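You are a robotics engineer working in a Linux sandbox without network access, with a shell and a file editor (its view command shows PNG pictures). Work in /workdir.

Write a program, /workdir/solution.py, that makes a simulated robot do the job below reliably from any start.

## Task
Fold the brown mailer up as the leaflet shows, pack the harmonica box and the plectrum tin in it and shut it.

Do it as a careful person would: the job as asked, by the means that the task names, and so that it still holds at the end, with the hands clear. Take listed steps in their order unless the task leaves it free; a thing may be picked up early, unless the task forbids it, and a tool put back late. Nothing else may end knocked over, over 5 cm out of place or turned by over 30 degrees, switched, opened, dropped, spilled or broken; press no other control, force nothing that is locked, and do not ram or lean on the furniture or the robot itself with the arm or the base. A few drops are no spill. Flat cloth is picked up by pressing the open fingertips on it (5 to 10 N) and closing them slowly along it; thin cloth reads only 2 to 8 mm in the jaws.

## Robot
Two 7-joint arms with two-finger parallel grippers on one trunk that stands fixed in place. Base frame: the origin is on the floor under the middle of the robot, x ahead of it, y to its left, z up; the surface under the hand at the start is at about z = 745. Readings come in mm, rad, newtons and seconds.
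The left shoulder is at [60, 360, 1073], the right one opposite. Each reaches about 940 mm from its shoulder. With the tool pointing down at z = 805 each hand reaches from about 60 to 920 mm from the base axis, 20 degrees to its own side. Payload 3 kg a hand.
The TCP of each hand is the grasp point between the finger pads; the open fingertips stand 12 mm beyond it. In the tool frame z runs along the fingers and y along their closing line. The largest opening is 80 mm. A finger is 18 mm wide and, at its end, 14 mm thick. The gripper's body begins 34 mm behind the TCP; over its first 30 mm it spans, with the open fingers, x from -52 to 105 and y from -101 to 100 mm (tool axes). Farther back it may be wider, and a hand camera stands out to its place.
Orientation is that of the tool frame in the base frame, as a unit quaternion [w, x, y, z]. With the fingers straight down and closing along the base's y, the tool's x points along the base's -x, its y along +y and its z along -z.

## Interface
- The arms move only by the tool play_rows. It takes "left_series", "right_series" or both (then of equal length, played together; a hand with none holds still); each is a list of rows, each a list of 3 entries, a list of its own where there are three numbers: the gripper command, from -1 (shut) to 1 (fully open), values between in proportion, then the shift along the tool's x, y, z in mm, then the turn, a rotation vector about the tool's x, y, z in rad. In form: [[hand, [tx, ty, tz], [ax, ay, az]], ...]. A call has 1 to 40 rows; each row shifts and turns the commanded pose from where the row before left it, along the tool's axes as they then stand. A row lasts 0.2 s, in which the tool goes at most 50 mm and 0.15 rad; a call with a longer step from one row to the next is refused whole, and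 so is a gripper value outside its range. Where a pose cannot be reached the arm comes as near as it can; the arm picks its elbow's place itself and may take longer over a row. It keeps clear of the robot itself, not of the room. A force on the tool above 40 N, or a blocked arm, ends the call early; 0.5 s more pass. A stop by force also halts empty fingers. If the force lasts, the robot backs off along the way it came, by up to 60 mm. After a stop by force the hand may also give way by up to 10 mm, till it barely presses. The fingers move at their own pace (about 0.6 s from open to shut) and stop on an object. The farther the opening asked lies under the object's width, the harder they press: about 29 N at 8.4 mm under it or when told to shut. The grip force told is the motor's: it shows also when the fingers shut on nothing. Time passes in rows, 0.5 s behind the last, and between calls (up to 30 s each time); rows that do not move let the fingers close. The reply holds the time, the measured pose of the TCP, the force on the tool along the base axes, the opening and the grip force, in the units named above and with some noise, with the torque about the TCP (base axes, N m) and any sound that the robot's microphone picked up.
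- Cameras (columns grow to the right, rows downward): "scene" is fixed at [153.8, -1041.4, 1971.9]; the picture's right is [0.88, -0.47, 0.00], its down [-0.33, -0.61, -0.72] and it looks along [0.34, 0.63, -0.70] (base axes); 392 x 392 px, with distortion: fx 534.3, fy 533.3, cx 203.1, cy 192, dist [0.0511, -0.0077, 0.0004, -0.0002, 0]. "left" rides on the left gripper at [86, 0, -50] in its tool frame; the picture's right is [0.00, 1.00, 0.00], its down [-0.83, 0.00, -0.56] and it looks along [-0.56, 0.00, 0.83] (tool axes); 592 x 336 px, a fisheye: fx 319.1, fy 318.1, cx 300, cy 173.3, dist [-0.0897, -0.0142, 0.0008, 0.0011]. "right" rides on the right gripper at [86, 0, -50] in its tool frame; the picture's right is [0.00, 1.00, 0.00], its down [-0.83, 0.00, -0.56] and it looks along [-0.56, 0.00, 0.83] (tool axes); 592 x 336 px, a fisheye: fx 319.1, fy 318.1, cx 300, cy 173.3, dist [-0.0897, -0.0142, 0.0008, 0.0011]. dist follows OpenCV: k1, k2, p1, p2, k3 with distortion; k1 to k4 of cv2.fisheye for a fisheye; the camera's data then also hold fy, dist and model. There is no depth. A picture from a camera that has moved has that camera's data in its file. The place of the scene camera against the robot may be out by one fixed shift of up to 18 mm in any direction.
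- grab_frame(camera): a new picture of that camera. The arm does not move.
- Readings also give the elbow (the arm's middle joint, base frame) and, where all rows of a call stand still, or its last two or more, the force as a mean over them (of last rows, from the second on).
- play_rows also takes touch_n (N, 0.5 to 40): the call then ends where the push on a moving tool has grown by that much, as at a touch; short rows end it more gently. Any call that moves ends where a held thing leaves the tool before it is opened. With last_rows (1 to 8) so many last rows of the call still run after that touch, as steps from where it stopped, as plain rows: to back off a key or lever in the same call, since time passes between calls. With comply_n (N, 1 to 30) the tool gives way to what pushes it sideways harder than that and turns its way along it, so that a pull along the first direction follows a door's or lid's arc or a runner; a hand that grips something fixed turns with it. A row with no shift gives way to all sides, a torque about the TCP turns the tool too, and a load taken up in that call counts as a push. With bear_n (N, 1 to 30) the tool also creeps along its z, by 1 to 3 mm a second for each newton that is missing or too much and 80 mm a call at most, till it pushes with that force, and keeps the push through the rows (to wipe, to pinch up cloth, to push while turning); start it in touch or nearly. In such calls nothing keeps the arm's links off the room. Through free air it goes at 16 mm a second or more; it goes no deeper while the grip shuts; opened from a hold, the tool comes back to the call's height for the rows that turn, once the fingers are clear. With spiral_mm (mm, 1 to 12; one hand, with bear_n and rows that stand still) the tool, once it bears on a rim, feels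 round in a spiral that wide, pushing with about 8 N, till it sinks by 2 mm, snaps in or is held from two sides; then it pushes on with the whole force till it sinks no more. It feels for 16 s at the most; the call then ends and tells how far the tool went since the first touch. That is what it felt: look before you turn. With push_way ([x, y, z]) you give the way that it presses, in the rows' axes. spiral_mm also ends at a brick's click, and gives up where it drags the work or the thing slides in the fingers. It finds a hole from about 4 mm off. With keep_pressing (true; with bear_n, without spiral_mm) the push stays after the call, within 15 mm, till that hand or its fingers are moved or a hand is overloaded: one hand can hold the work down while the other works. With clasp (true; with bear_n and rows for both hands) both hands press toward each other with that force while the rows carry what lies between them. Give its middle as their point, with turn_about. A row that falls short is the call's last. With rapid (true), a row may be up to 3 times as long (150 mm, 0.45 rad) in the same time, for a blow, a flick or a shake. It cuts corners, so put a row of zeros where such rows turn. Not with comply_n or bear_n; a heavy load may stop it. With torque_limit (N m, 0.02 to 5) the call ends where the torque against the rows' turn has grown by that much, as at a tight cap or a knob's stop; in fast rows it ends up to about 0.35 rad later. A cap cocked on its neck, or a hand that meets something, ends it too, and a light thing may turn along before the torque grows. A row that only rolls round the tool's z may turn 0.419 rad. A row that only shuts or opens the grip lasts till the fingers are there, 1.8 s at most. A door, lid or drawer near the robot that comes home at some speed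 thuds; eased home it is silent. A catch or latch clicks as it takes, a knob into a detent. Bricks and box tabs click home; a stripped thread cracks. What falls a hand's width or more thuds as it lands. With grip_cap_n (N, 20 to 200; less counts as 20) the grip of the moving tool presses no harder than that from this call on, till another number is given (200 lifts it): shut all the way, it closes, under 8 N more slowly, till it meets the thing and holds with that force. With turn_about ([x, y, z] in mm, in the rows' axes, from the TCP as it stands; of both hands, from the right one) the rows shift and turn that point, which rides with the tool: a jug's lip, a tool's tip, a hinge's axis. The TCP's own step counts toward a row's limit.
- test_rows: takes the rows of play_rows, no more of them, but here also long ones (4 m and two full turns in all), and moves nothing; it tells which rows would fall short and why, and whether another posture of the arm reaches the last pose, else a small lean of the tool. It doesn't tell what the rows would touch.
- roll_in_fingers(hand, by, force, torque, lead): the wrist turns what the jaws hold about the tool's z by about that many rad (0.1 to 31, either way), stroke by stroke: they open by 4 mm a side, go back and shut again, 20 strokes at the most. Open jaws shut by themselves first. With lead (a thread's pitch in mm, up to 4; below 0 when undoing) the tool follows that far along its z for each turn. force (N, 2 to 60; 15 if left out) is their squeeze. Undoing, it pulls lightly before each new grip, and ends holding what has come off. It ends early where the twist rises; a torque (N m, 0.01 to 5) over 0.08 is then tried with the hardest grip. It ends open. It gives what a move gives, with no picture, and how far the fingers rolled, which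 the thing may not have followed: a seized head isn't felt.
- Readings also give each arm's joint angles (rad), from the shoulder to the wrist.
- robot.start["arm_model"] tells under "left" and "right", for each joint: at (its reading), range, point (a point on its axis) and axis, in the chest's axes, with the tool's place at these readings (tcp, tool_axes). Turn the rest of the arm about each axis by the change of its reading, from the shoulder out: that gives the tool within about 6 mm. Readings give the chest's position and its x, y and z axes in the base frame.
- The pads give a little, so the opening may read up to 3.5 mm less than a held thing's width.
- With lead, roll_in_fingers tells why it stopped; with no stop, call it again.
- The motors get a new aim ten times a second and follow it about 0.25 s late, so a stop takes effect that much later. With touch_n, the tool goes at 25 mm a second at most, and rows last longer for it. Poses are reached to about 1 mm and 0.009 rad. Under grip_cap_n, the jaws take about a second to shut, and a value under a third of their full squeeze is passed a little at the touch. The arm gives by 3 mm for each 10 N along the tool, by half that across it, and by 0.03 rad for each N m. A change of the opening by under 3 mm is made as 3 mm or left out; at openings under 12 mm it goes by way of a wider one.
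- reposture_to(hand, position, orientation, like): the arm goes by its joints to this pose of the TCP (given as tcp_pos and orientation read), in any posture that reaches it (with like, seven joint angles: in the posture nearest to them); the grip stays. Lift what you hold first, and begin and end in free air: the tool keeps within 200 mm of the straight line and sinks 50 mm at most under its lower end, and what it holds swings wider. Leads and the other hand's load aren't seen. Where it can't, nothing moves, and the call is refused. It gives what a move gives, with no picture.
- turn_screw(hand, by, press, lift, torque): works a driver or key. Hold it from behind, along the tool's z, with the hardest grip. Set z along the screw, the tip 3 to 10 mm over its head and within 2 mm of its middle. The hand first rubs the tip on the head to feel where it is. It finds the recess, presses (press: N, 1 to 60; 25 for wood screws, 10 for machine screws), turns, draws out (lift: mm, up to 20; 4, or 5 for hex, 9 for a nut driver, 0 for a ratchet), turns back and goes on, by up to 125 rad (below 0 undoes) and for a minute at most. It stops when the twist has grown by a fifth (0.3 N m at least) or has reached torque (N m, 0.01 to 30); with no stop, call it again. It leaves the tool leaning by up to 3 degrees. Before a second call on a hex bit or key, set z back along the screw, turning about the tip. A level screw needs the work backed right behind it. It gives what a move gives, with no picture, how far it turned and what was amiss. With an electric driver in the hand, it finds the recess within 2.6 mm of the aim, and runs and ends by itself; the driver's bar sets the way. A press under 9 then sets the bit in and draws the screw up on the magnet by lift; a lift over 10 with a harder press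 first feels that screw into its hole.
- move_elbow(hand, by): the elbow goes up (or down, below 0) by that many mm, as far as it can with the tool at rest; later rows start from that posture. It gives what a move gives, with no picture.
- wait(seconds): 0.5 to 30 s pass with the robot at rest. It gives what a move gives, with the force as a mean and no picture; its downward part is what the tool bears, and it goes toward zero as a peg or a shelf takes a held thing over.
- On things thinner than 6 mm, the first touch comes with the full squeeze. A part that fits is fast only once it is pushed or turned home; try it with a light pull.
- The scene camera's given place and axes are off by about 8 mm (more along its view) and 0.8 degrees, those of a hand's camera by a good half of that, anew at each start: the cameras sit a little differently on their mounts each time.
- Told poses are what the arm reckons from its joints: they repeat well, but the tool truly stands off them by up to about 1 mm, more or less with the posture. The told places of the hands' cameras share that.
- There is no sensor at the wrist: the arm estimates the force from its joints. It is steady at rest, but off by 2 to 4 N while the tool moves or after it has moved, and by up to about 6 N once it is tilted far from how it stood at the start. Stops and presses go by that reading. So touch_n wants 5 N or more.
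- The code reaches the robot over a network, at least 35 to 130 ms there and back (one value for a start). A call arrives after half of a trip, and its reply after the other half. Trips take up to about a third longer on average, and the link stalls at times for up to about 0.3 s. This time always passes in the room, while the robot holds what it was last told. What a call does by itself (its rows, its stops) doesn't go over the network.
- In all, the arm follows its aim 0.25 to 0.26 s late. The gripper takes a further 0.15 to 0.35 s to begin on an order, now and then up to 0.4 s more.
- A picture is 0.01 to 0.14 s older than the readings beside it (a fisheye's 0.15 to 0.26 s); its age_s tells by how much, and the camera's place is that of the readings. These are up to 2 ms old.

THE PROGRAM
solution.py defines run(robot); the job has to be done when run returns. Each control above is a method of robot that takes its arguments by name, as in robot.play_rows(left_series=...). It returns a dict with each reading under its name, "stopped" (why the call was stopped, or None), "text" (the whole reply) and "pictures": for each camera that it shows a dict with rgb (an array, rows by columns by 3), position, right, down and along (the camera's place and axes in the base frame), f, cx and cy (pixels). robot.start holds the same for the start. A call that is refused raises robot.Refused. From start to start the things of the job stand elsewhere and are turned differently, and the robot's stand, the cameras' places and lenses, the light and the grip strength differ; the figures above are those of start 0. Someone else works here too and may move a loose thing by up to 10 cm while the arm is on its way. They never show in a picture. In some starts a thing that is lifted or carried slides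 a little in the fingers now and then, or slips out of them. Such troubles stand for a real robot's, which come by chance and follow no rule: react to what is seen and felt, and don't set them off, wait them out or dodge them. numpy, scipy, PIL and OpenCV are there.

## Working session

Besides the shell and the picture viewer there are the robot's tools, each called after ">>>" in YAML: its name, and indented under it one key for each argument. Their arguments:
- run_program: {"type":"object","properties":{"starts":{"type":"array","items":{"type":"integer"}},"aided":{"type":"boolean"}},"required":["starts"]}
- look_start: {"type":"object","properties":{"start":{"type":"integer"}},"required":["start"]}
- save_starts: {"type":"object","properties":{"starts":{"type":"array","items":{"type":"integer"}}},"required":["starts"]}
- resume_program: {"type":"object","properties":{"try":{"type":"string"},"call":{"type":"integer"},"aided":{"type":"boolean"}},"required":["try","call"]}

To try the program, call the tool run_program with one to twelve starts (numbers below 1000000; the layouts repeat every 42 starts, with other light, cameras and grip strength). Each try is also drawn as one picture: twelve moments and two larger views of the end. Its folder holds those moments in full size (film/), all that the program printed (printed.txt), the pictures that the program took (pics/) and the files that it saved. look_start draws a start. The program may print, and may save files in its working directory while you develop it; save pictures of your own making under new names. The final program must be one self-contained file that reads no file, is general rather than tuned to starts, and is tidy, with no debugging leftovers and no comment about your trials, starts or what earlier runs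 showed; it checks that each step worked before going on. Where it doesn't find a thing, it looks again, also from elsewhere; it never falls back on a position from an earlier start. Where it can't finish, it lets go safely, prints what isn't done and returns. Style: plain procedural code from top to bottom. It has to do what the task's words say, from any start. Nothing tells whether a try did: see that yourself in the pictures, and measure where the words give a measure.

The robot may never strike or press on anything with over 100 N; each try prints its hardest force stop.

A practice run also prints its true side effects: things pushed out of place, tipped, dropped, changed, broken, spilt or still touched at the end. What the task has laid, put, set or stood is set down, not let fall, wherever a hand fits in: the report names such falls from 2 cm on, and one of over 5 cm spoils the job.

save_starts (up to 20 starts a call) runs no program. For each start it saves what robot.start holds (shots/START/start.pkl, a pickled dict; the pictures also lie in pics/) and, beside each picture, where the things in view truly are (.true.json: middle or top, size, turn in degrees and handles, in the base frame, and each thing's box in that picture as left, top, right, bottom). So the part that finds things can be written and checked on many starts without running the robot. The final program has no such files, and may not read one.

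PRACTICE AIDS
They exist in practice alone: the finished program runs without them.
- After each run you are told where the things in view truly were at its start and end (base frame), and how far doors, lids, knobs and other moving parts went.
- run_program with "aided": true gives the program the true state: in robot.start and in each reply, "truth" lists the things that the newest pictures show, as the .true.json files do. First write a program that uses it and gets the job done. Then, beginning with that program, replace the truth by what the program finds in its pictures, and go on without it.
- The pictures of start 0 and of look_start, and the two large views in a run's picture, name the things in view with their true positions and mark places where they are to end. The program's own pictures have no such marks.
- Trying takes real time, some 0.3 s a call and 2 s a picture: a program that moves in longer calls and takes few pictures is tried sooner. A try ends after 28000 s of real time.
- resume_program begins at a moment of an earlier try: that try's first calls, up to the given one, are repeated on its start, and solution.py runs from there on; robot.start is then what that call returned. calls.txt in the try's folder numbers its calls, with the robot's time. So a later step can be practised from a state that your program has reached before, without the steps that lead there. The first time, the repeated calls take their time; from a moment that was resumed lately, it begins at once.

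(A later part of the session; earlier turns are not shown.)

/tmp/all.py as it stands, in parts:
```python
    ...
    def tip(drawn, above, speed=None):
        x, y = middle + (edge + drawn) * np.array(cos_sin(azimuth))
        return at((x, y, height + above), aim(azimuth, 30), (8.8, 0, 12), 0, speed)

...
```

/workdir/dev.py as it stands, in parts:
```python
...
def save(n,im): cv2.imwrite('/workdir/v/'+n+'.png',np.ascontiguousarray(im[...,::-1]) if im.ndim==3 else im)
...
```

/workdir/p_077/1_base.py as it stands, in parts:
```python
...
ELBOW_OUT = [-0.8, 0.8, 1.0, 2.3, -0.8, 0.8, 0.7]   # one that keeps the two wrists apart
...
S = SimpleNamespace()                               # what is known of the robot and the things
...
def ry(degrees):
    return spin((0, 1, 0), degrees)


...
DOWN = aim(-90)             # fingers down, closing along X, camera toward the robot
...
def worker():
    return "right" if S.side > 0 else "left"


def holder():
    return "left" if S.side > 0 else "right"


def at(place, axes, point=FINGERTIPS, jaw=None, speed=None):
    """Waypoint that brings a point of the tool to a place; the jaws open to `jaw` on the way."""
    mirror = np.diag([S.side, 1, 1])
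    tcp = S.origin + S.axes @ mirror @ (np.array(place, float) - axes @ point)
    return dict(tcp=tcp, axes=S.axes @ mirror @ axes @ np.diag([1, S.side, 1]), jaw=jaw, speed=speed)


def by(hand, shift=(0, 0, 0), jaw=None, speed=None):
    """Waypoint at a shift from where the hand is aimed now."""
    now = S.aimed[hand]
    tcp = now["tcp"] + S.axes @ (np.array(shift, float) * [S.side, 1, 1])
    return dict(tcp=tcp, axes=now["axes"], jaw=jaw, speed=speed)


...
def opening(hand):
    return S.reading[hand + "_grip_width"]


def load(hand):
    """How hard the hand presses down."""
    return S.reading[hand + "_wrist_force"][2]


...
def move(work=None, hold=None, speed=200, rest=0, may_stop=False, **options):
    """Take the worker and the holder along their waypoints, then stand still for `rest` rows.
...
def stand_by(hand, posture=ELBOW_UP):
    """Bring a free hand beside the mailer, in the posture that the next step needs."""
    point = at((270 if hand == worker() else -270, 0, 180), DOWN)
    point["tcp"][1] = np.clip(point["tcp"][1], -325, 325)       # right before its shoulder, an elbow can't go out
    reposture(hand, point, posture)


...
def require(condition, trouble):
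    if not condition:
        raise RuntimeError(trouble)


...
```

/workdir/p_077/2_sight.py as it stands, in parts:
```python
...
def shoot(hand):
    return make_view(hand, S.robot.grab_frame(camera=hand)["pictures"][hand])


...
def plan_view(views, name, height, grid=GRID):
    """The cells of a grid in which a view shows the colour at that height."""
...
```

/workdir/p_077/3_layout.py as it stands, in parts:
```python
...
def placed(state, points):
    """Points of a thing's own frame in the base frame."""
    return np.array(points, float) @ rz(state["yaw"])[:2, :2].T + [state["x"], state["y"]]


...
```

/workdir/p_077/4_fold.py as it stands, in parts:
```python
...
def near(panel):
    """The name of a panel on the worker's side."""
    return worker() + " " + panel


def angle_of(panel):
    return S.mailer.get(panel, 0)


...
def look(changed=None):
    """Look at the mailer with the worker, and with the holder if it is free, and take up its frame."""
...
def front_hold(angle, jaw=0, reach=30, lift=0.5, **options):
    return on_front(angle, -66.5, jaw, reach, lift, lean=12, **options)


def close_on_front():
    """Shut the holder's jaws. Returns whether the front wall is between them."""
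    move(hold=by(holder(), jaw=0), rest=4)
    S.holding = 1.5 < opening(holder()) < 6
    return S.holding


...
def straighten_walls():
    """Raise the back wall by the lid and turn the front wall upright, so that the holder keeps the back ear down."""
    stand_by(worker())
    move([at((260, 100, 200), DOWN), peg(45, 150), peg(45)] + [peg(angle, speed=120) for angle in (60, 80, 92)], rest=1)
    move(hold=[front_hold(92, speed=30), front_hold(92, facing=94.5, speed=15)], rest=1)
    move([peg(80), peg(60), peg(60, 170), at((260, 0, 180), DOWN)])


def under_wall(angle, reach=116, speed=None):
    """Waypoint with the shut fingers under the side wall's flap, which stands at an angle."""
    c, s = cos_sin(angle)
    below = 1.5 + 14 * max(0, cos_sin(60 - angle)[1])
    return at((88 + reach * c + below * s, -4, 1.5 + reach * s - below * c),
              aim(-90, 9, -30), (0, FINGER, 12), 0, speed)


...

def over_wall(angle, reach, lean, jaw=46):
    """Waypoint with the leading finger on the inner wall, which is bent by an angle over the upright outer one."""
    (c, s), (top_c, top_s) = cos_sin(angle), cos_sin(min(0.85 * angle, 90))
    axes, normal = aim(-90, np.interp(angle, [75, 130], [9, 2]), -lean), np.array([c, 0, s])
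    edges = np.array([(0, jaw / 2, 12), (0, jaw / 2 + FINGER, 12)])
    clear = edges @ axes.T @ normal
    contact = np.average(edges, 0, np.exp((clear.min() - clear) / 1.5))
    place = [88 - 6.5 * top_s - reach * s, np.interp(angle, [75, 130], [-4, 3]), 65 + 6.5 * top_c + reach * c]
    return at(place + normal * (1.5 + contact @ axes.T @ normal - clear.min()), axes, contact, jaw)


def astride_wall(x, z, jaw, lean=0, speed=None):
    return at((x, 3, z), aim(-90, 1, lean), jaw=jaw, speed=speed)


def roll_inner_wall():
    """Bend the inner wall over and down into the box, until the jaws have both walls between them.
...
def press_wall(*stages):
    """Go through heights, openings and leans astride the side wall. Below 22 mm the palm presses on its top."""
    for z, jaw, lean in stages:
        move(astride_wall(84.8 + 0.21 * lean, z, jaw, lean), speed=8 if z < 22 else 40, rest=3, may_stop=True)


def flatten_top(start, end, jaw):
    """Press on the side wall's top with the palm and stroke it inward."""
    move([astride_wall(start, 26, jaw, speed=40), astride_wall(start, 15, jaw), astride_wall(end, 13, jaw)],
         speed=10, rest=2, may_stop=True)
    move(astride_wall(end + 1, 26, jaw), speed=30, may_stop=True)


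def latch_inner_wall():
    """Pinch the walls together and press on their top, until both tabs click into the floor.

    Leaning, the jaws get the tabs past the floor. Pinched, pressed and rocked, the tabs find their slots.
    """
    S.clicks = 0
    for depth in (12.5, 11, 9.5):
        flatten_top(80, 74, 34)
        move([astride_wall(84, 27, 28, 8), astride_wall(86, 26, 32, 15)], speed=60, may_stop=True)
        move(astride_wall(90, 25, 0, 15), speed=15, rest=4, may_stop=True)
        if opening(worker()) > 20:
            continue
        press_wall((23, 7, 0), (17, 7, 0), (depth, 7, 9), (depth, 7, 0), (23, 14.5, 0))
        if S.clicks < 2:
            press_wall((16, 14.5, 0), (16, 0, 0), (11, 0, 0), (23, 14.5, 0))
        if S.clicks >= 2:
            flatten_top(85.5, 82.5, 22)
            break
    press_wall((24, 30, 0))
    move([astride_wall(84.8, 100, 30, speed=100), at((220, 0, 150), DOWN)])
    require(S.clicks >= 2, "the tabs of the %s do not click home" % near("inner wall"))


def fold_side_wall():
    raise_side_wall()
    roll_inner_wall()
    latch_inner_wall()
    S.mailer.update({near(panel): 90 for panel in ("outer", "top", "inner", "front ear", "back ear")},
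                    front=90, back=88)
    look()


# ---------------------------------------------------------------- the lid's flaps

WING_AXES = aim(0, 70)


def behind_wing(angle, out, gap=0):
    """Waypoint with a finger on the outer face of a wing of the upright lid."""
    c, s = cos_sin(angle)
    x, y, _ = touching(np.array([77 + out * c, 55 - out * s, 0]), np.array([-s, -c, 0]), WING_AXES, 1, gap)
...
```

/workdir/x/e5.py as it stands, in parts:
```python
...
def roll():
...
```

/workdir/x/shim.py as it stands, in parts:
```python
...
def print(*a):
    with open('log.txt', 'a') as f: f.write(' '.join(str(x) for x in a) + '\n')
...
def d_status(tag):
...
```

>>> resume_program:
  try: "077_start346092"
  call: 155
  aided: true

```text
start 346092: the program ran to its end; ended at 379 s after 15 calls; force stops 0; side effects: band mailer front is still touched; picture: runs/079_start346092/film.png
truly, at the start (base frame, mm): brown mailer middle [510.0, 62.0, 746.0], turned -74.0 degrees; harmonica box middle [712.0, 370.0, 756.0], turned -117.0 degrees; brown mailer inside top [514.0, 63.0, 748.0], turned -74.0 degrees; plectrum tin middle [675.0, -204.0, 754.0], turned 63.0 degrees; brown mailer left inner wall middle [458.0, 244.0, 746.0], turned to 0.0 degrees (shut 90.0, open 0.0); brown mailer right inner wall middle [562.0, -120.0, 746.0], turned to 0.0 degrees (shut 90.0, open 0.0); brown mailer left wall top middle [468.0, 211.0, 746.0], turned to 0.0 degrees (shut 90.0, open 0.0); brown mailer left outer wall middle [477.0, 178.0, 746.0], turned to -0.0 degrees (shut 90.0, open 0.0); brown mailer right wall top middle [553.0, -87.0, 746.0], turned to 0.0 degrees (shut 90.0, open 0.0); brown mailer left back ear middle [563.0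, 192.0, 746.0], turned to 0.0 degrees (shut 90.0, open 0.0); brown mailer right outer wall middle [543.0, -53.0, 746.0], turned to -0.0 degrees (shut 90.0, open 0.0); brown mailer left front ear middle [397.0, 144.0, 746.0], turned to -0.0 degrees (shut 90.0, open 0.0); brown mailer right front ear middle [457.0, -67.0, 746.0], turned to -0.0 degrees (shut 90.0, open 0.0); brown mailer right back ear middle [624.0, -20.0, 746.0], turned to 0.0 degrees (shut 90.0, open 0.0); reel table middle [565.0, -370.0, 752.0], turned -90.0 degrees; reel nut middle [490.0, -355.0, 752.0], turned -90.0 degrees
truly, at the end (base frame, mm): brown mailer middle [487.0, 47.0, 767.0], turned -88.0 degrees; harmonica box middle [712.0, 370.0, 756.0], turned -117.0 degrees; plectrum tin middle [652.0, -236.0, 754.0], turned 90.0 degrees; brown mailer right inner wall middle [489.0, -40.0, 780.0], turned to 91.3 degrees (shut 90.0, open 0.0); brown mailer front wall middle [430.0, 38.0, 797.0], turned to 89.9 degrees (shut 90.0, open 0.0); brown mailer right outer wall middle [489.0, -47.0, 777.0], turned to 89.6 degrees (shut 90.0, open 0.0); brown mailer right wall top middle [489.0, -51.0, 809.0], turned to 88.0 degrees (shut 90.0, open 0.0); brown mailer right back ear middle [521.0, -42.0, 777.0], turned to 89.5 degrees (shut 90.0, open 0.0); brown mailer back wall middle [543.0, 41.0, 798.0], turned to 90.3 degrees (shut 90.0, open 0.0); brown mailer right lid wing middle [546.0, -76.0, 859.0], turned to 0.0 degrees (shut 90.0, open 0.0); brown mailer lid middle [543.0, 21.0, 882.0], turned to -0.2 degrees (shut 90.0, open 0.0); brown mailer left front ear middle [452.0, 126.0, 816.0], turned to 78.4 degrees (shut 90.0, open 0.0); brown mailer left inner wall middle [482.0, 231.0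, 809.0], turned to -0.1 degrees (shut 90.0, open 0.0); brown mailer left back ear middle [516.0, 124.0, 815.0], turned to 88.9 degrees (shut 90.0, open 0.0); brown mailer left wall top middle [482.0, 197.0, 802.0], turned to -0.2 degrees (shut 90.0, open 0.0); brown mailer left outer wall middle [483.0, 163.0, 794.0], turned to 0.2 degrees (shut 90.0, open 0.0)
truly, parts that move: brown mailer left inner wall turns from 90 (shut) to 0 (open) degrees: 0 at the start, -0.1 to 1.5 on the way, -0.1 at the end; brown mailer right inner wall turns from 90 (shut) to 0 (open) degrees: 0 at the start, -0.7 to 107.3 on the way, 91.3 at the end; brown mailer left wall top turns from 90 (shut) to 0 (open) degrees: 0 at the start, -0.2 to 0.9 on the way, -0.2 at the end; brown mailer left outer wall turns from 90 (shut) to 0 (open) degrees: -0 at the start, -2.3 to 14.7 on the way, 0.2 at the end; brown mailer right wall top turns from 90 (shut) to 0 (open) degrees: 0 at the start, -1 to 92.5 on the way, 88 at the end; brown mailer left back ear turns from 90 (shut) to 0 (open) degrees: 0 at the start, -0.7 to 172 on the way, 88.9 at the end; brown mailer right outer wall turns from 90 (shut) to 0 (open) degrees: -0 at the start, -3 to 90.5 on the way, 89.6 at the end; brown mailer left front ear turns from 90 (shut) to 0 (open) degrees: -0 at the start, -0 to 152.6 on the way, 78.4 at the end
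start [486.0, 52.0, 747.0] 0 -89.0 [431.4, -12.2, 784.8] [0.2, -1.2, 0.8] [0.11, 0.1, -0.07] 3.0 19.7
[ 63.23732064 -55.71212865  39.8       ]
4 [487.0, 52.0, 753.0] 4 -89.0 [431.6, -15.7, 786.6] [-0.9, -0.7, 0.6] [-0.03, 0.0, -0.3] 3.0 19.3
8 [486.0, 51.0, 759.0] 8 -89.0 [431.1, -18.3, 788.1] [0.1, -1.5, 0.1] [0.08, 0.25, -0.2] 3.0 19.3
12 [487.0, 41.0, 747.0] 0 -89.0 [431.7, -21.3, 789.6] [1.5, -1.8, 0.6] [0.08, 0.36, -0.08] 3.0 19.8
15 [487.0, 41.0, 751.0] 3 -89.0 [431.7, -23.4, 790.8] [-0.1, -0.9, 3.4] [-0.06, 0.26, -0.1] 3.0 18.8
15 [487.0, 41.0, 751.0] 3 -89.0 [431.7, -23.4, 790.8] [-0.1, -1.4, 3.7] [-0.09, 0.26, -0.1] 3.0 19.5
0 [487.0, 49.0, 746.0] 0 -89.0 [432.1, -12.6, 788.3] [1.0, -4.1, 9.3] [0.35, 0.09, -0.17] 3.0 19.7
15 [487.0, 47.0, 767.0] 13 -88.0 [431.8, -23.0, 793.5] [1.8, 0.6, 8.8] [-0.09, 0.26, -0.15] 3.0 19.4
```

```bash
cd /workdir && python3 - <<'EOF'
import pickle,numpy as np,glob
from scipy.spatial.transform import Rotation as Rot
out=[]
for d in sorted(glob.glob('runs/06[3-9]_*')+glob.glob('runs/07[01]_*')):
    try: rec=pickle.load(open(d+'/rec.pkl','rb'))
    except Exception: continue
    for i,e in enumerate(rec):
        r=e['r']
        for h in ('left','right'):
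            R=Rot.from_quat(np.roll(r[h+'_orientation'],-1)).as_matrix(); tip=np.array(r[h+'_tcp_pos'])+12*R[:,2]
            lean=np.degrees(np.arcsin(abs(R[2,1])))
            if 12<lean<18 and 767<tip[2]<774 and r[h+'_gripper_force']>10 and abs(R[0,0])>0.9 and e['T'].get(h+' outer wall',{}).get('now',0)>60:
                out.append(round(r[h+'_grip_width'],1))
print(len(out),sorted(out))
EOF
```

```text
79 [12.9, 13.0, 13.1, 13.1, 13.1, 13.1, 13.2, 13.2, 13.2, 13.2, 13.2, 13.2, 13.2, 13.2, 13.2, 13.2, 13.2, 13.2, 13.2, 13.3, 13.3, 13.3, 13.3, 13.3, 13.3, 13.3, 13.3, 13.3, 13.3, 13.3, 13.3, 13.3, 13.3, 13.3, 13.3, 13.3, 13.3, 13.3, 13.3, 13.3, 13.3, 13.3, 13.3, 13.3, 13.4, 13.4, 13.4, 13.4, 13.4, 13.4, 13.4, 13.4, 13.4, 13.4, 13.4, 13.4, 13.4, 13.4, 13.5, 13.5, 13.5, 13.5, 13.5, 13.5, 13.5, 13.5, 13.6, 13.6, 13.6, 13.6, 13.6, 13.7, 13.8, 13.8, 13.9, 15.9, 16.7, 17.8, 19.5]
```

```bash
cd /workdir && python3 - <<'EOF'
s=open('p/4_fold.py').read()
old=s[s.index('def latch_inner_wall():'):s.index("# ---------------------------------------------------------------- the lid's flaps")]
new='''def latch_inner_wall():
    """Pinch the walls together and press on their top, until both tabs click into the floor.

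    Leaning, the jaws get the tabs past the floor. Pinched, pressed and rocked, the tabs find their slots.
    Returns False if the walls are not between the jaws at all.
    """
    S.clicks = 0
    for depth in (12.5, 11, 9.5):
        flatten_top(80, 74, 34)
        move([astride_wall(84, 27, 28, 8), astride_wall(86, 26, 32, 15)], speed=60, may_stop=True)
        move(astride_wall(90, 25, 0, 15), speed=15, rest=4, may_stop=True)
        pinched = opening(worker()) > 9
        if not pinched:
            break
        if opening(worker()) > 20:
            continue
        press_wall((23, 7, 0), (17, 7, 0), (depth, 7, 9), (depth, 7, 0), (23, 14.5, 0))
        if S.clicks < 2:
            press_wall((16, 14.5, 0), (16, 0, 0), (11, 0, 0), (23, 14.5, 0))
        if S.clicks >= 2:
            flatten_top(85.5, 82.5, 22)
            break
    press_wall((24, 30, 0))
    move([astride_wall(84.8, 100, 30, speed=100), at((220, 0, 150), DOWN)])
    require(S.clicks >= 2 or not pinched, "the tabs of the %s do not click home" % near("inner wall"))
    return pinched


def fold_side_wall():
    """If the tilted mailer slips in the holder's jaws, the worker misses the flap; then both grip anew."""
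    for _ in range(3):
        raise_side_wall()
        roll_inner_wall()
        if latch_inner_wall():
            S.mailer.update({near(panel): 90 for panel in ("outer", "top", "inner", "front ear", "back ear")},
                            front=90, back=88)
            return look()
        print("Trouble with the %s: it is not between the jaws" % near("side wall"))
        move(hold=by(holder(), jaw=10), rest=4)
        require(close_on_front(), "the front wall is not in the holder's jaws")
        look({near("outer"): (0, 60)})
    raise RuntimeError("the %s cannot be raised" % near("side wall"))


'''
s=s.replace(old,new)
open('p/4_fold.py','w').write(s)
EOF
cat > x/e.py <<'EOF'
N = {1: 0, -1: 0}
def raise_side_wall():
    N[S.side] += 1
    stand_by(worker(), ELBOW_OUT)
    level = by(holder(), speed=40)
    pivot = S.origin + S.axes @ [-88 * S.side, 0, 0]
    tilt = S.axes @ ry(-15 * S.side) @ S.axes.T
    tilted = dict(level, tcp=pivot + tilt @ (level["tcp"] - pivot), axes=tilt @ level["axes"])
    if N[S.side] == 1:
        move(hold=tilted, rest=1); move(hold=by(holder(), jaw=7), rest=4); move(hold=by(holder(), jaw=0), rest=5)
    move([under_wall(25, 190), under_wall(19, 145)], tilted, rest=1)
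    S.robot.grab_frame(camera=worker()); print(d_status('tilted'))
    move(under_wall(19, speed=60))
    move(hold=level, rest=1); print(d_status('level'))
    move([under_wall(angle) for angle in (30, 45, 60, 75)] + [under_wall(90, 105)], speed=100, rest=1)
EOF
awk 'length>120' p/*.py; ./mk resume=071_start476:3 last=4 extra=x/e.py verbose=latch_inner_wall
```

```text
resume 071_start476 call 131
```

>>> resume_program:
  try: "071_start476"
  call: 131
  aided: true

```text
start 476: the program ran to its end; ended at 379 s after 26 calls; force stops 2, the hardest at 42 N; side effects: band mailer front is still touched; band mailer right front ear is still touched; picture: runs/080_start476/film.png
truly, at the start (base frame, mm): brown mailer middle [531.0, 37.0, 746.0], turned 16.0 degrees; harmonica box middle [697.0, 264.0, 756.0], turned -143.0 degrees; brown mailer inside top [529.0, 41.0, 748.0], turned 16.0 degrees; plectrum tin middle [675.0, -249.0, 754.0], turned 20.0 degrees; brown mailer lid middle [481.0, 204.0, 746.0], turned to -0.0 degrees (shut 90.0, open 0.0); brown mailer right lid wing middle [578.0, 233.0, 746.0], turned to 0.0 degrees (shut 90.0, open 0.0); brown mailer tuck flap middle [458.0, 284.0, 746.0], turned to -0.0 degrees (shut 90.0, open 0.0); brown mailer back wall middle [506.0, 121.0, 746.0], turned to -0.0 degrees (shut 90.0, open 0.0); brown mailer right back ear middle [612.0, 151.0, 746.0], turned to 0.0 degrees (shut 90.0, open 0.0); brown mailer left lid wing middle [385.0, 176.0, 746.0], turned to 0.0 degrees (shut 90.0, open 0.0); brown mailer left front ear middle [449.0, -77.0, 746.0], turned to -0.0 degrees (shut 90.0, open 0.0); brown mailer left back ear middle [401.0, 89.0, 746.0], turned to 0.0 degrees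 (shut 90.0, open 0.0); brown mailer right outer wall middle [646.0, 71.0, 746.0], turned to -0.0 degrees (shut 90.0, open 0.0); brown mailer front wall middle [555.0, -47.0, 746.0], turned to 0.0 degrees (shut 90.0, open 0.0); brown mailer right wall top middle [679.0, 80.0, 746.0], turned to 0.0 degrees (shut 90.0, open 0.0); reel nut middle [440.0, -405.0, 752.0], turned -90.0 degrees
truly, at the end (base frame, mm): brown mailer middle [484.0, 3.0, 747.0], turned -89.0 degrees; harmonica box middle [684.0, 314.0, 756.0], turned 90.0 degrees; brown mailer inside top [488.0, 3.0, 748.0], turned -89.0 degrees; plectrum tin middle [648.0, -286.0, 754.0], turned 90.0 degrees; brown mailer left front ear middle [451.0, 97.0, 776.0], turned to 67.9 degrees (shut 90.0, open 0.0); brown mailer right front ear middle [454.0, -88.0, 776.0], turned to 75.9 degrees (shut 90.0, open 0.0); brown mailer right back ear middle [532.0, -82.0, 785.0], turned to 87.6 degrees (shut 90.0, open 0.0); brown mailer front wall middle [429.0, 3.0, 778.0], turned to 92.5 degrees (shut 90.0, open 0.0); brown mailer right outer wall middle [485.0, -117.0, 747.0], turned to 0.0 degrees (shut 90.0, open 0.0); brown mailer left outer wall middle [483.0, 123.0, 747.0], turned to 0.1 degrees (shut 90.0, open 0.0); brown mailer right wall top middle [485.0, -152.0, 747.0], turned to 0.8 degrees (shut 90.0, open 0.0); brown mailer left back ear middle [530.0, 91.0, 785.0], turned to 85.4 degrees (shut 90.0, open 0.0); brown mailer back wall middle [554.0, 4.0, 775.0], turned to 63.6 degrees (shut 90.0, open 0.0); brown mailer left wall top middle [482.0, 158.0, 747.0], turned to -0.1 degrees (shut 90.0, open 0.0); brown mailer right lid wing middle [594.0, -96.0, 852.0], turned to 0.0 degrees (shut 90.0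, open 0.0); brown mailer right inner wall middle [486.0, -186.0, 747.0], turned to 0.8 degrees (shut 90.0, open 0.0)
truly, parts that move: brown mailer lid turns from 90 (shut) to 0 (open) degrees: -0 at the start, -2.6 to 9.9 on the way, 0.1 at the end; brown mailer right lid wing turns from 90 (shut) to 0 (open) degrees: 0 at the start, 0 to 0 on the way, 0 at the end; brown mailer tuck flap turns from 90 (shut) to 0 (open) degrees: -0 at the start, -0.2 to 1.4 on the way, 1.3 at the end; brown mailer back wall turns from 90 (shut) to 0 (open) degrees: -0 at the start, -3.8 to 135 on the way, 63.6 at the end; brown mailer right back ear turns from 90 (shut) to 0 (open) degrees: 0 at the start, -0.8 to 170.1 on the way, 87.6 at the end; brown mailer left lid wing turns from 90 (shut) to 0 (open) degrees: 0 at the start, 0 to 0.1 on the way, 0.1 at the end; brown mailer left front ear turns from 90 (shut) to 0 (open) degrees: -0 at the start, -0 to 155.3 on the way, 67.9 at the end; brown mailer left back ear turns from 90 (shut) to 0 (open) degrees: 0 at the start, -0.8 to 171.1 on the way, 85.4 at the end
```

```bash
cd /workdir && cut -c1-190 $(ls -d runs/* | tail -1)/log.txt
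```

```text
#### step 3 fold_side_walls from call 131
135 328s hold_leaning_front |l w2.8 |r F-1,-3,16 e0,1,6 > F=81 B=52 lfe=75 lbe=88 rfe=78 rbe=88
140 344s straighten_walls |l F-1,-1,8 w2.8 > F=92 B=91
      seen ok 0.00 0.8,-0.1,0.1 B 91/91; lfe 85/75
   ~~ turn 146 left 0.052
   ~~ turn 147 left 0.052
148 361s   tilted |l e0,-1,5 w2.8 |r w32.0 > B=67 lfe=68 lbe=83 M-10,-1,1 y0 t0
   ~~ turn 149 left 0.052
150 364s   level |l F-8,0,18 e-1,1,7 w2.8 > lbe=92 M-3,1,0 y0 t0
151 367s raise_side_wall |l F-7,0,18 e-1,1,7 w2.8 M-3,1,0 y0 t0
   !! call 155 ['stopped in row 2 (right hand): the force on the tool passed its limit at 42 N ']
   !! call 157 ['stopped in row 9 (right hand): the force on the tool passed its limit at 40 N ']
157 379s FAILED a move was cut short: stopped in row 2 (right hand): the force on the tool passed its limit at 42 N (the readings are from after the stop); the commanded pose is now the meas
move:234 < move:1830 < roll_inner_wall:1370 < fold_side_wall:1419 < fold_side_walls:1657 < run:1843
```

```bash
cd /workdir && sed -n 1,215p p/2_sight.py; ls runs/080_start476/pics runs/078_start346092/pics | tail -22
```

```text
# ---------------------------------------------------------------- the shapes of the things

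def rectangle(x0, x1, y0, y1):
    return [(x0, y0), (x1, y0), (x1, y1), (x0, y1)]


def mailer_panels():
    """The flat blank: each panel's parent, a point and the axis of its crease, and its outline."""
    ear = [(85, 59.5), (136, 59.5), (136, 101), (112, 116), (85, 116)]
    wing = [(77, 122), (95, 127), (112, 142), (130, 168), (130, 203), (77, 222)]
    tuck = [(-72, 229.5), (72, 229.5), (72, 270), (66, 280), (56, 286), (-56, 286), (-66, 280), (-72, 270)]
    panels = {
        "floor": (None, None, None, rectangle(-88, 88, -56.5, 56.5)),
        "front": ("floor", (0, -56.5, 0), (-1, 0, 0), rectangle(-85, 85, -119, -56.5)),
        "back": ("floor", (0, 56.5, 0), (1, 0, 0), rectangle(-85, 85, 56.5, 120)),
        "lid": ("back", (0, 120, 0), (1, 0, 0), rectangle(-77, 77, 120, 229.5)),
        "tuck": ("lid", (0, 229.5, 0), (1, 0, 0), tuck),
    }
    for side, sign in (("right ", 1), ("left ", -1)):
        for name, parent, crease, outline in (
                ("front ear", "front", 85, [(x, -y) for x, y in ear]),
                ("back ear", "back", 85, ear),
                ("wing", "lid", 77, wing),
                ("outer", "floor", 88, rectangle(88, 151.5, -58, 58)),
                ("top", side + "outer", 151.5, rectangle(151.5, 158, -53, 53)),
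                ("inner", side + "top", 158, [(158, -53), (218.3, -50), (218.3, 50), (158, 53)])):
            panels[side + name] = (parent, (sign * crease, 0, 0), (0, -sign, 0),
                                   [(sign * x, y) for x, y in outline])
    return panels


def face(corners):
    """The edges of a convex face, repeated to make eight."""
    corners = np.array(corners, float)
    return np.resize(np.stack([corners, np.roll(corners, -1, 0)], 1), (8, 2, 3))


def slab(length, width, top):
    foot = rectangle(-length / 2, length / 2, -width / 2, width / 2)
    sides = [face([(*a, 0), (*b, 0), (*b, top), (*a, top)]) for a, b in zip(foot, foot[1:] + foot[:1])]
    return np.array(sides + [face([(*corner, top) for corner in foot])])


PANELS = mailer_panels()
PANEL_FACES = {name: np.array([face([(x, y, z) for x, y in panel[3]]) for z in (-1.5, 1.5)])
               for name, panel in PANELS.items()}
TIN, HARMONICA = "plectrum tin", "harmonica box"
SIZES = {TIN: (79, 51, 19), HARMONICA: (105, 34, 22)}
ITEM_FACES = {name: slab(*size) for name, size in SIZES.items()}


def faces_of(name, state):
    """The faces of a thing in the base frame.

    The mailer's state holds the angle of each crease, an item's the height where its colour begins.
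    """
    if name in SIZES:
        lowest = min(state.get("foot", 0), SIZES[name][2] - 1)
        faces = np.maximum(ITEM_FACES[name], [-np.inf, -np.inf, lowest]) + [0, 0, state.get("z", 0)]
    else:
        tipped = rx(-state.get("tip", 0))
        poses = {"floor": (tipped, [0, 56.5, 1.5] - tipped @ [0, 56.5, 0])}
        for panel, (parent, point, axis, _) in PANELS.items():
            if parent:
                axes, origin = poses[parent]
                folded = axes @ spin(axis, state.get(panel, 0))
                poses[panel] = (folded, origin + (axes - folded) @ point)
        faces = np.concatenate([PANEL_FACES[panel] @ axes.T + origin for panel, (axes, origin) in poses.items()])
    return faces @ rz(state["yaw"]).T + [state["x"], state["y"], TABLE]


# ---------------------------------------------------------------- pictures

# Colours as (log red/green, log green/blue) against the table's own, and how far they may stray.
# Folded, the card has deeper colours in its own shade; they are too like the floor's to search for the blank by.
COLOURS = {"table": ([(0, 0)], 0.08), "blank": ([(0.33, 0.16), (0.37, 0.21)], 0.10),
           "mailer": ([(0.33, 0.16), (0.38, 0.25), (0.42, 0.34)], 0.10),
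           TIN: ([(0.98, 0.12)], 0.33), HARMONICA: ([(-0.11, -0.38)], 0.15)}
CELL = 4
GRID = np.stack(np.meshgrid(np.arange(160, 1080, CELL), np.arange(-720, 720, CELL), indexing="ij"), -1)


def tints(rgb):
    """Each pixel's colour as log ratios, and whether it is bright enough to tell."""
    logs = np.log(cv2.GaussianBlur(rgb, (0, 0), 0.8) + 4)
    return logs[..., :2] - logs[..., 1:], logs.mean(2) > 3


def table_tint(rgb):
    """The commonest greenish colour of a picture."""
    chroma, lit = tints(rgb)
    greenish = chroma[lit & (chroma[..., 0] < 0)]
    tint = np.percentile(greenish, [30, 50], axis=0).diagonal()
    for radius in (0.15, 0.1, 0.06, 0.06):
        tint = np.median(greenish[np.linalg.norm(greenish - tint, axis=1) < radius], 0)
    return tint


def make_view(hand, picture):
    """A picture with its colours sorted. A camera's first picture tells how it shows the table."""
    rgb = picture["rgb"].astype(np.float32)
    if hand not in S.green:
        S.green[hand] = table_tint(rgb)
    ratios = np.exp(S.green[hand] + COLOURS["blank"][0][0] - 0.03)
    for channel, full, most in ((1, 248, 290), (0, 235, 380)):  # where bright card fills a channel, the next one tells
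        likely = np.clip(rgb[..., channel + 1] * ratios[channel], rgb[..., channel], most)
        rgb[..., channel] = np.where(rgb[..., channel] > full, likely, rgb[..., channel])
    chroma, lit = tints(rgb)
    chroma = chroma - S.green[hand]
    rows, columns = np.indices(lit.shape)
    lit &= (rows < picture["cy"] + 75) | (abs(abs(columns - picture["cx"]) - 145) > 65)        # not the open fingers
    masks = {name: lit & (np.linalg.norm(chroma[:, :, None] - colours, axis=3).min(2) < radius)
             for name, (colours, radius) in COLOURS.items()}
    masks[TIN] = filled(masks[TIN]) & ~masks["table"]           # glare can whiten all of its lid but the rim
    return dict(picture, hand=hand, chroma=chroma, masks=masks)


def shoot(hand):
    return make_view(hand, S.robot.grab_frame(camera=hand)["pictures"][hand])


def camera(view, mount=None):
    """The place and axes of a view's camera, corrected for how it sits on its mount."""
    mount = S.mount[view["hand"]] if mount is None else mount
    axes = np.column_stack([view["right"], view["down"], view["along"]])
    return view["position"] + axes @ mount[:3], axes @ rx(mount[3]) @ ry(mount[4]) @ rz(mount[5])


def fisheye(view, angle):
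    return angle * np.polyval([*view["dist"][3::-1], 1], angle ** 2)


def pixels_of(view, points):
    eye, axes = camera(view)
    x, y, z = np.moveaxis((points - eye) @ axes, -1, 0)
    radius = np.hypot(x, y) + 1e-9
    scale = fisheye(view, np.minimum(np.arctan2(radius, z), 1.35)) / radius
    return x * scale * view["f"] + view["cx"], y * scale * view["fy"] + view["cy"]


def rays_of(view, pixels):
    """Unit rays through (column, row) pixels, in the camera's axes."""
    flat = (pixels - [view["cx"], view["cy"]]) / [view["f"], view["fy"]]
    radius = np.linalg.norm(flat, axis=1) + 1e-9
    angles = np.linspace(0, 1.35, 200)
    angle = np.interp(radius, fisheye(view, angles), angles)
    return np.column_stack([flat * (np.sin(angle) / radius)[:, None], np.cos(angle)])


def plan_view(views, name, height, grid=GRID):
    """The cells of a grid in which a view shows the colour at that height."""
    points = np.dstack([grid, np.full(grid.shape[:2], TABLE + height)])
    seen = np.zeros(grid.shape[:2], bool)
    for view in views:
        columns, rows = np.float32(pixels_of(view, points))
        seen |= cv2.remap(view["masks"][name].astype(np.uint8), columns, rows, cv2.INTER_NEAREST) > 0
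    return seen


def grow(mask, cells):
    return cv2.dilate(mask.astype(np.uint8), cv2.getStructuringElement(cv2.MORPH_ELLIPSE, (2 * cells + 1,) * 2)) > 0


def shrink(mask, cells):
    return ~grow(~mask, cells)


def filled(mask):
    """Each patch of a mask filled out to its convex hull."""
    hulls = np.zeros(mask.shape, np.uint8)
    for outline in cv2.findContours(grow(mask, 2).astype(np.uint8), cv2.RETR_EXTERNAL, cv2.CHAIN_APPROX_SIMPLE)[0]:
        cv2.fillConvexPoly(hulls, cv2.convexHull(outline), 1)
    return shrink(hulls > 0, 2)


def blobs(mask):
    """The connected parts of a mask, largest first."""
    count, labels, stats, _ = cv2.connectedComponentsWithStats(mask.astype(np.uint8))
    return [labels == 1 + i for i in np.argsort(-stats[1:count, cv2.CC_STAT_AREA])[:4]]


def on_table(view, mask):
    """The parts of a mask that border on the table, as far as the table lies behind them."""
    eye, axes = camera(view)
    rays = rays_of(view, np.argwhere(mask)[:, ::-1]) @ axes.T
    places = eye[:2] + rays[:, :2] * (eye[2] - TABLE) / np.maximum(-rays[:, 2:], 0.01)
    cells = np.clip((places - GRID[0, 0]) / CELL, 0, np.array(S.top.shape) - 1).astype(int)
    mask[mask] = shrink(S.top, 3)[tuple(cells.T)]
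    labels = cv2.connectedComponents(grow(mask, 2).astype(np.uint8))[1]
    return mask & np.isin(labels, labels[grow(view["masks"]["table"], 2)])


def samples(view, name, centre, reach):
    """Rays near a place that meet the thing (+1), its outline (0) or the ground about it (-1)."""
    colour = np.array(COLOURS[name][0][0])
    score = view["chroma"] @ colour / (colour @ colour) - 0.55
    thing = shrink(view["masks"][name], 1)
    ground = shrink(view["masks"]["table"] | view["masks"]["mailer"] & (name in SIZES), 1)
    if name == "mailer":
        thing = on_table(view, thing)
    border = grow(thing, 4) & grow(ground, 4)
    outline = []
    for down, right in ((0, 1), (1, 0)):
        after = np.roll(score, (-down, -right), (0, 1))
        rows, columns = np.nonzero(border & (score * after < 0))
        part = score[rows, columns] / (score - after)[rows, columns]
        outline.append(np.column_stack([columns + right * part, rows + down * part]))
    eye, axes = camera(view)
    toward = (np.array([*centre, TABLE + 10]) - eye) @ axes
    groups = []
    for pixels, most in ((np.argwhere(thing)[:, ::-1], 150), (np.vstack(outline), 450),
                         (np.argwhere(ground)[:, ::-1], 300)):
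        rays = rays_of(view, pixels)
        rays = rays[np.linalg.norm(np.cross(rays, toward), axis=1) < reach]
        groups.append(np.random.default_rng(0).permutation(rays)[:most])
runs/078_start346092/pics:
195_left.json
195_left.png
196_right.json
196_right.png
197_scene.json
197_scene.png

runs/080_start476/pics:
166_left.json
166_left.png
178_right.json
178_right.png
185_right.json
185_right.png
```

```bash
cd /workdir && python3 -c "
from PIL import Image
a=[Image.open(f) for f in ('runs/078_start346092/pics/195_left.png','runs/080_start476/pics/185_right.png','runs/078_start346092/pics/196_right.png')]
im=Image.new('RGB',(1184,672))
for i,x in enumerate(a): im.paste(x,(592*(i%2),336*(i//2)))
im.save('/tmp/v.png')"; sed -n 215,262p p/2_sight.py
```

```text
        groups.append(np.random.default_rng(0).permutation(rays)[:most])
    return view, np.vstack(groups), np.repeat([1, 0, -1], [len(rays) for rays in groups])


def misfits(faces, sampled, mounts=None):
    """By how many pixels each sample disagrees with the silhouette of the faces."""
    errors = []
    for view, rays, labels in sampled:
        eye, axes = camera(view, mounts[view["hand"]] if mounts else None)
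        edges = (faces - eye) @ axes
        normals = np.cross(edges[:, :, 0], edges[:, :, 1])
        inward = np.where(np.sum(normals[:, 0] * edges.mean((1, 2)), 1) < 0, -1, 1)
        normals *= inward[:, None, None] / np.linalg.norm(normals, axis=2, keepdims=True)
        outside = -(normals @ rays.T).min(1).max(0) * view["f"]
        errors.append(np.where(labels == 0, outside, np.maximum(labels * outside, 0)))
    return np.concatenate(errors)


def badness(errors, scale):
    return np.mean(errors ** 2 / (errors ** 2 + scale ** 2))


def solve(errors_at, start, spread, scales):
    """Robust least squares from coarse to fine, drawn toward the start by its spread."""
    values, prior = start.copy(), np.diag(1 / spread ** 2)
    for scale in scales:
        errors = errors_at(values)
        slopes = np.array([errors_at(values + step) - errors for step in 0.05 * np.eye(len(values))]) / 0.05
        weighted = slopes / (2 * scale * (1 + (errors / scale) ** 2)) ** 2
        values -= np.linalg.solve(weighted @ slopes.T + prior, weighted @ errors + prior @ (values - start))
    return values


def fit(name, guess, spread, sampled, coarse=15):
    """The state near a guess that suits the samples best, and the share of its outline that they miss."""
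    def errors_at(values):
        return misfits(faces_of(name, {**guess, **dict(zip(spread, values))}), sampled)

    values = solve(errors_at, np.array([guess.get(key, 0) for key in spread], float),
                   np.array(list(spread.values()), float), np.geomspace(coarse, 1.2, 12))
    errors, labels = errors_at(values), np.concatenate([labels for _, _, labels in sampled])
    wrong = np.sum(np.abs(errors[labels >= 0]) > 3) + np.sum(errors[labels < 0] > 3)
    return {**guess, **dict(zip(spread, values))}, wrong / max(np.sum(labels >= 0), 1) + (np.sum(labels == 0) < 25)


def best_fit(name, guesses, spread, sampled):
    """Fit from the likeliest of many guesses."""
    ranked = sorted(guesses, key=lambda guess: badness(misfits(faces_of(name, guess), sampled), 12))
```

View /tmp/v.png

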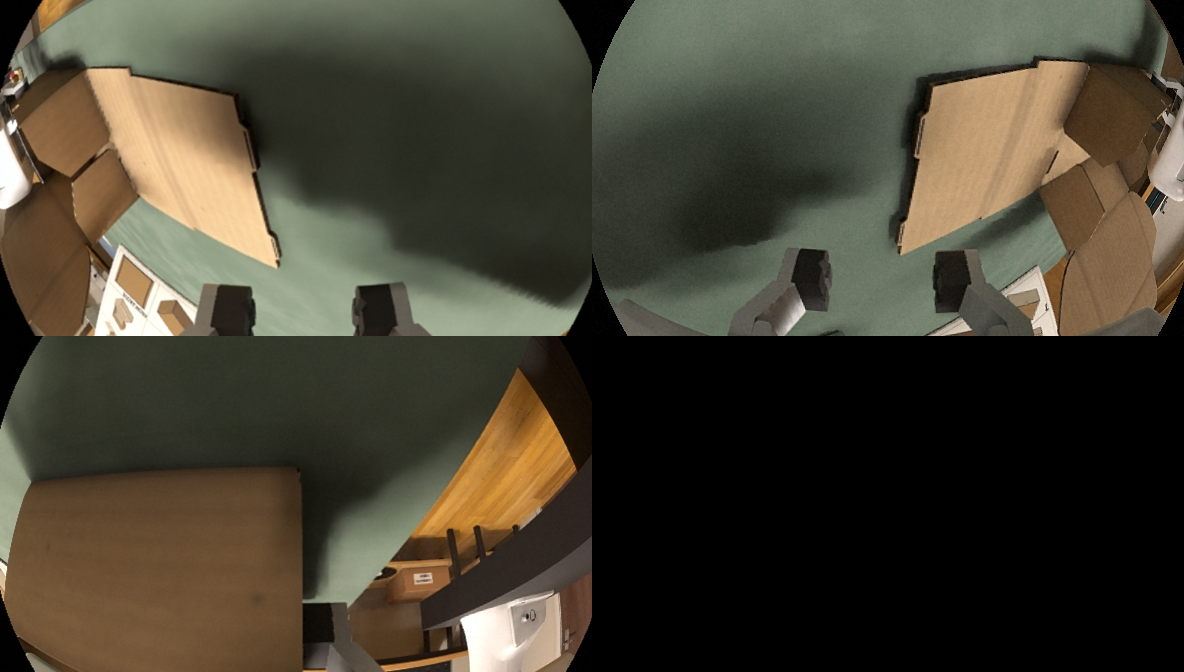

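```bash
cd /workdir && grep -n "def placed" -A8 p/*.py && cp p_077/4_fold.py p/4_fold.py && python3 - <<'EOF'
s=open('p/4_fold.py').read()
old=s[s.index('def raise_side_wall():'):s.index("def over_wall(")]
new='''def flap_lies_low():
    """Whether the worker, from under the side wall's flap, sees card where it should see the table."""
    spots = [placed(S.mailer, [(S.side * x, y) for y in range(-30, 31, 5)]) for x in range(120, 191, 5)]
    return plan_view([shoot(worker())], "mailer", 2, np.array(spots)).mean() > 0.4


def grip_anew():
    """Ease the holder's jaws and take the front wall as deep as before."""
    loose_walls = angle_of(holder() + " outer") < 45
    move(hold=by(holder(), jaw=10), rest=4)
    if loose_walls:
        move(hold=front_hold(82, 10, speed=15), rest=1)
    require(close_on_front(), "the front wall is not in the holder's jaws")
    if loose_walls:
        straighten_walls()
    look({"back": (55, 95)})


def raise_side_wall():
    """Tilt the mailer by its front wall to get the worker under the flap, and push that upright."""
    for _ in range(4):
        stand_by(worker(), ELBOW_OUT)
        level = by(holder(), speed=40)
        pivot = S.origin + S.axes @ [-88 * S.side, 0, 0]
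        tilt = S.axes @ ry(-15 * S.side) @ S.axes.T
        tilted = dict(level, tcp=pivot + tilt @ (level["tcp"] - pivot), axes=tilt @ level["axes"])
        move([under_wall(25, 190), under_wall(19, 145)], tilted, rest=1)
        move(under_wall(19, speed=60))
        if not flap_lies_low():
            move(hold=level, rest=1)
            move([under_wall(angle) for angle in (30, 45, 60, 75)] + [under_wall(90, 105)], speed=100, rest=1)
            return
        print("Trouble with the %s: the tilted mailer has slipped in the jaws" % near("side wall"))
        move([under_wall(19, 145, 60), under_wall(25, 190), at((260, 0, 180), DOWN)])
        move(hold=level, rest=1)
        grip_anew()
    raise RuntimeError("the worker does not get under the %s" % near("side wall"))


'''
s=s.replace(old,new)
open('p/4_fold.py','w').write(s)
EOF
cat > x/e.py <<'EOF'
N = {1: 0, -1: 0}
_move0 = move
def move(work=None, hold=None, **k):
    out = _move0(work, hold, **k)
    if isinstance(work, list) and isinstance(hold, dict) and any(f.name == 'raise_side_wall' for f in traceback.extract_stack()[-5:]):
        N[S.side] += 1
        if N[S.side] == 1:
            _move0(hold=by(holder(), jaw=7), rest=4); _move0(hold=by(holder(), jaw=0), rest=5)
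    return out
def flap_lies_low():
    spots = [placed(S.mailer, [(S.side * x, y) for y in range(-30, 31, 5)]) for x in range(120, 191, 5)]
    v = shoot(worker()); share = plan_view([v], "mailer", 2, np.array(spots)).mean()
    print(d_status('share %.2f table %.2f' % (share, plan_view([v], "table", 2, np.array(spots)).mean())))
    return share > 0.4
EOF
awk 'length>120' p/*.py; ./mk resume=071_start476:3 last=4 extra=x/e.py verbose=grip_anew
```

```text
p/3_layout.py:21:def placed(state, points):
p/3_layout.py-22-    """Points of a thing's own frame in the base frame."""
p/3_layout.py-23-    return np.array(points, float) @ rz(state["yaw"])[:2, :2].T + [state["x"], state["y"]]
p/3_layout.py-24-
p/3_layout.py-25-
p/3_layout.py-26-def zones(state):
p/3_layout.py-27-    return cover(placed(state, rectangle(*zone)) for zone in WORK_ZONES)
p/3_layout.py-28-
p/3_layout.py-29-
resume 071_start476 call 131
```

>>> resume_program:
  try: "071_start476"
  call: 131
  aided: true

```text
start 476: the program ran to its end; ended at 319 s after 1 calls; force stops 0; side effects: band mailer right inner is still touched; picture: runs/081_start476/film.png
truly, at the start (base frame, mm): brown mailer middle [531.0, 37.0, 746.0], turned 16.0 degrees; harmonica box middle [697.0, 264.0, 756.0], turned -143.0 degrees; brown mailer inside top [529.0, 41.0, 748.0], turned 16.0 degrees; plectrum tin middle [675.0, -249.0, 754.0], turned 20.0 degrees; brown mailer lid middle [481.0, 204.0, 746.0], turned to -0.0 degrees (shut 90.0, open 0.0); brown mailer right lid wing middle [578.0, 233.0, 746.0], turned to 0.0 degrees (shut 90.0, open 0.0); brown mailer tuck flap middle [458.0, 284.0, 746.0], turned to -0.0 degrees (shut 90.0, open 0.0); brown mailer back wall middle [506.0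, 121.0, 746.0], turned to -0.0 degrees (shut 90.0, open 0.0); brown mailer right back ear middle [612.0, 151.0, 746.0], turned to 0.0 degrees (shut 90.0, open 0.0); brown mailer left lid wing middle [385.0, 176.0, 746.0], turned to 0.0 degrees (shut 90.0, open 0.0); brown mailer left front ear middle [449.0, -77.0, 746.0], turned to -0.0 degrees (shut 90.0, open 0.0); brown mailer left back ear middle [401.0, 89.0, 746.0], turned to 0.0 degrees (shut 90.0, open 0.0); brown mailer right outer wall middle [646.0, 71.0, 746.0], turned to -0.0 degrees (shut 90.0, open 0.0); brown mailer front wall middle [555.0, -47.0, 746.0], turned to 0.0 degrees (shut 90.0, open 0.0); brown mailer right wall top middle [679.0, 80.0, 746.0], turned to 0.0 degrees (shut 90.0, open 0.0); reel nut middle [440.0, -405.0, 752.0], turned -90.0 degrees
truly, at the end (base frame, mm): brown mailer middle [484.0, 2.0, 747.0], turned -90.0 degrees; harmonica box middle [684.0, 314.0, 756.0], turned 90.0 degrees; brown mailer inside top [488.0, 2.0, 748.0], turned -90.0 degrees; plectrum tin middle [648.0, -286.0, 754.0], turned 90.0 degrees; brown mailer right inner wall middle [485.0, -187.0, 746.0], turned to 0.1 degrees (shut 90.0, open 0.0); brown mailer right wall top middle [485.0, -153.0, 746.0], turned to -0.1 degrees (shut 90.0, open 0.0); brown mailer right outer wall middle [485.0, -118.0, 747.0], turned to -0.0 degrees (shut 90.0, open 0.0); brown mailer right front ear middle [430.0, -88.0, 785.0], turned to 78.4 degrees (shut 90.0, open 0.0); brown mailer right back ear middle [540.0, -84.0, 786.0], turned to 87.7 degrees (shut 90.0, open 0.0); brown mailer right lid wing middle [613.0, -98.0, 840.0], turned to 0.0 degrees (shut 90.0, open 0.0); brown mailer left inner wall middle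 [484.0, 191.0, 747.0], turned to 0.1 degrees (shut 90.0, open 0.0); reel nut middle [440.0, -405.0, 752.0], turned -90.0 degrees; brown mailer front wall middle [409.0, 2.0, 772.0], turned to 53.4 degrees (shut 90.0, open 0.0); brown mailer back wall middle [560.0, 2.0, 771.0], turned to 52.1 degrees (shut 90.0, open 0.0); brown mailer left wall top middle [484.0, 157.0, 747.0], turned to -0.1 degrees (shut 90.0, open 0.0); reel table middle [515.0, -420.0, 752.0], turned -90.0 degrees
truly, parts that move: brown mailer lid turns from 90 (shut) to 0 (open) degrees: -0 at the start, -0 to 0.5 on the way, 0.5 at the end; brown mailer right lid wing turns from 90 (shut) to 0 (open) degrees: 0 at the start, 0 to 0 on the way, 0 at the end; brown mailer tuck flap turns from 90 (shut) to 0 (open) degrees: -0 at the start, -0 to -0 on the way, -0 at the end; brown mailer back wall turns from 90 (shut) to 0 (open) degrees: -0 at the start, -0 to 52.1 on the way, 52.1 at the end; brown mailer right back ear turns from 90 (shut) to 0 (open) degrees: 0 at the start, 0 to 87.7 on the way, 87.7 at the end; brown mailer left lid wing turns from 90 (shut) to 0 (open) degrees: 0 at the start, 0 to 0 on the way, 0 at the end; brown mailer left front ear turns from 90 (shut) to 0 (open) degrees: -0 at the start, -0 to 79.6 on the way, 79.6 at the end; brown mailer left back ear turns from 90 (shut) to 0 (open) degrees: 0 at the start, 0 to 0 on the way, 0 at the end
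```

```bash
cd /workdir && cut -c1-170 $(ls -d runs/* | tail -1)/log.txt
```

```text
#### step 3 fold_side_walls from call 131
CRASH Traceback (most recent call last):
  File "solution.py", line 1856, in run
    print('#### step', i, step.__name__, 'from call', D.calls); globals()[step.__name__]()
                                                                ~~~~~~~~~~~~~~~~~~~~~~~~^^
  File "solution.py", line 1666, in fold_side_walls
    hold_leaning_front()
    ~~~~~~~~~~~~~~~~~~^^
  File "solution.py", line 1788, in g
    try: out = f(*a, **k)
               ~^^^^^^^^^
  File "solution.py", line 1286, in hold_leaning_front
    move(hold=[at((-160, -30, 170), aim(-135, 10)), front_hold(72, 70, 50, 70, facing=82),
    ~~~~^^^^^^^^^^^^^^^^^^^^^^^^^^^^^^^^^^^^^^^^^^^^^^^^^^^^^^^^^^^^^^^^^^^^^^^^^^^^^^^^^^
               front_hold(72, 70, 50, -2, facing=82, speed=80), front_hold(82, 24, 50, speed=60),
               ^^^^^^^^^^^^^^^^^^^^^^^^^^^^^^^^^^^^^^^^^^^^^^^^^^^^^^^^^^^^^^^^^^^^^^^^^^^^^^^^^^
               front_hold(82, 10, 38, speed=60)], rest=1)
               ^^^^^^^^^^^^^^^^^^^^^^^^^^^^^^^^^^^^^^^^^^
  File "solution.py", line 1843, in move
    return _move(work, hold, speed, rest, **k)
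  File "solution.py", line 1788, in g
    try: out = f(*a, **k)
               ~^^^^^^^^^
TypeError: move() takes from 0 to 2 positional arguments but 4 were given
```

```bash
cd /workdir && python3 - <<'EOF'
s=open('x/e.py').read()
s=s.replace("def move(work=None, hold=None, **k):\n    out = _move0(work, hold, **k)","def move(work=None, hold=None, *a, **k):\n    out = _move0(work, hold, *a, **k)").replace("[-5:]","[-6:]")
open('x/e.py','w').write(s)
EOF
./mk resume=071_start476:3 last=4 extra=x/e.py verbose=grip_anew
```

```text
resume 071_start476 call 131
```

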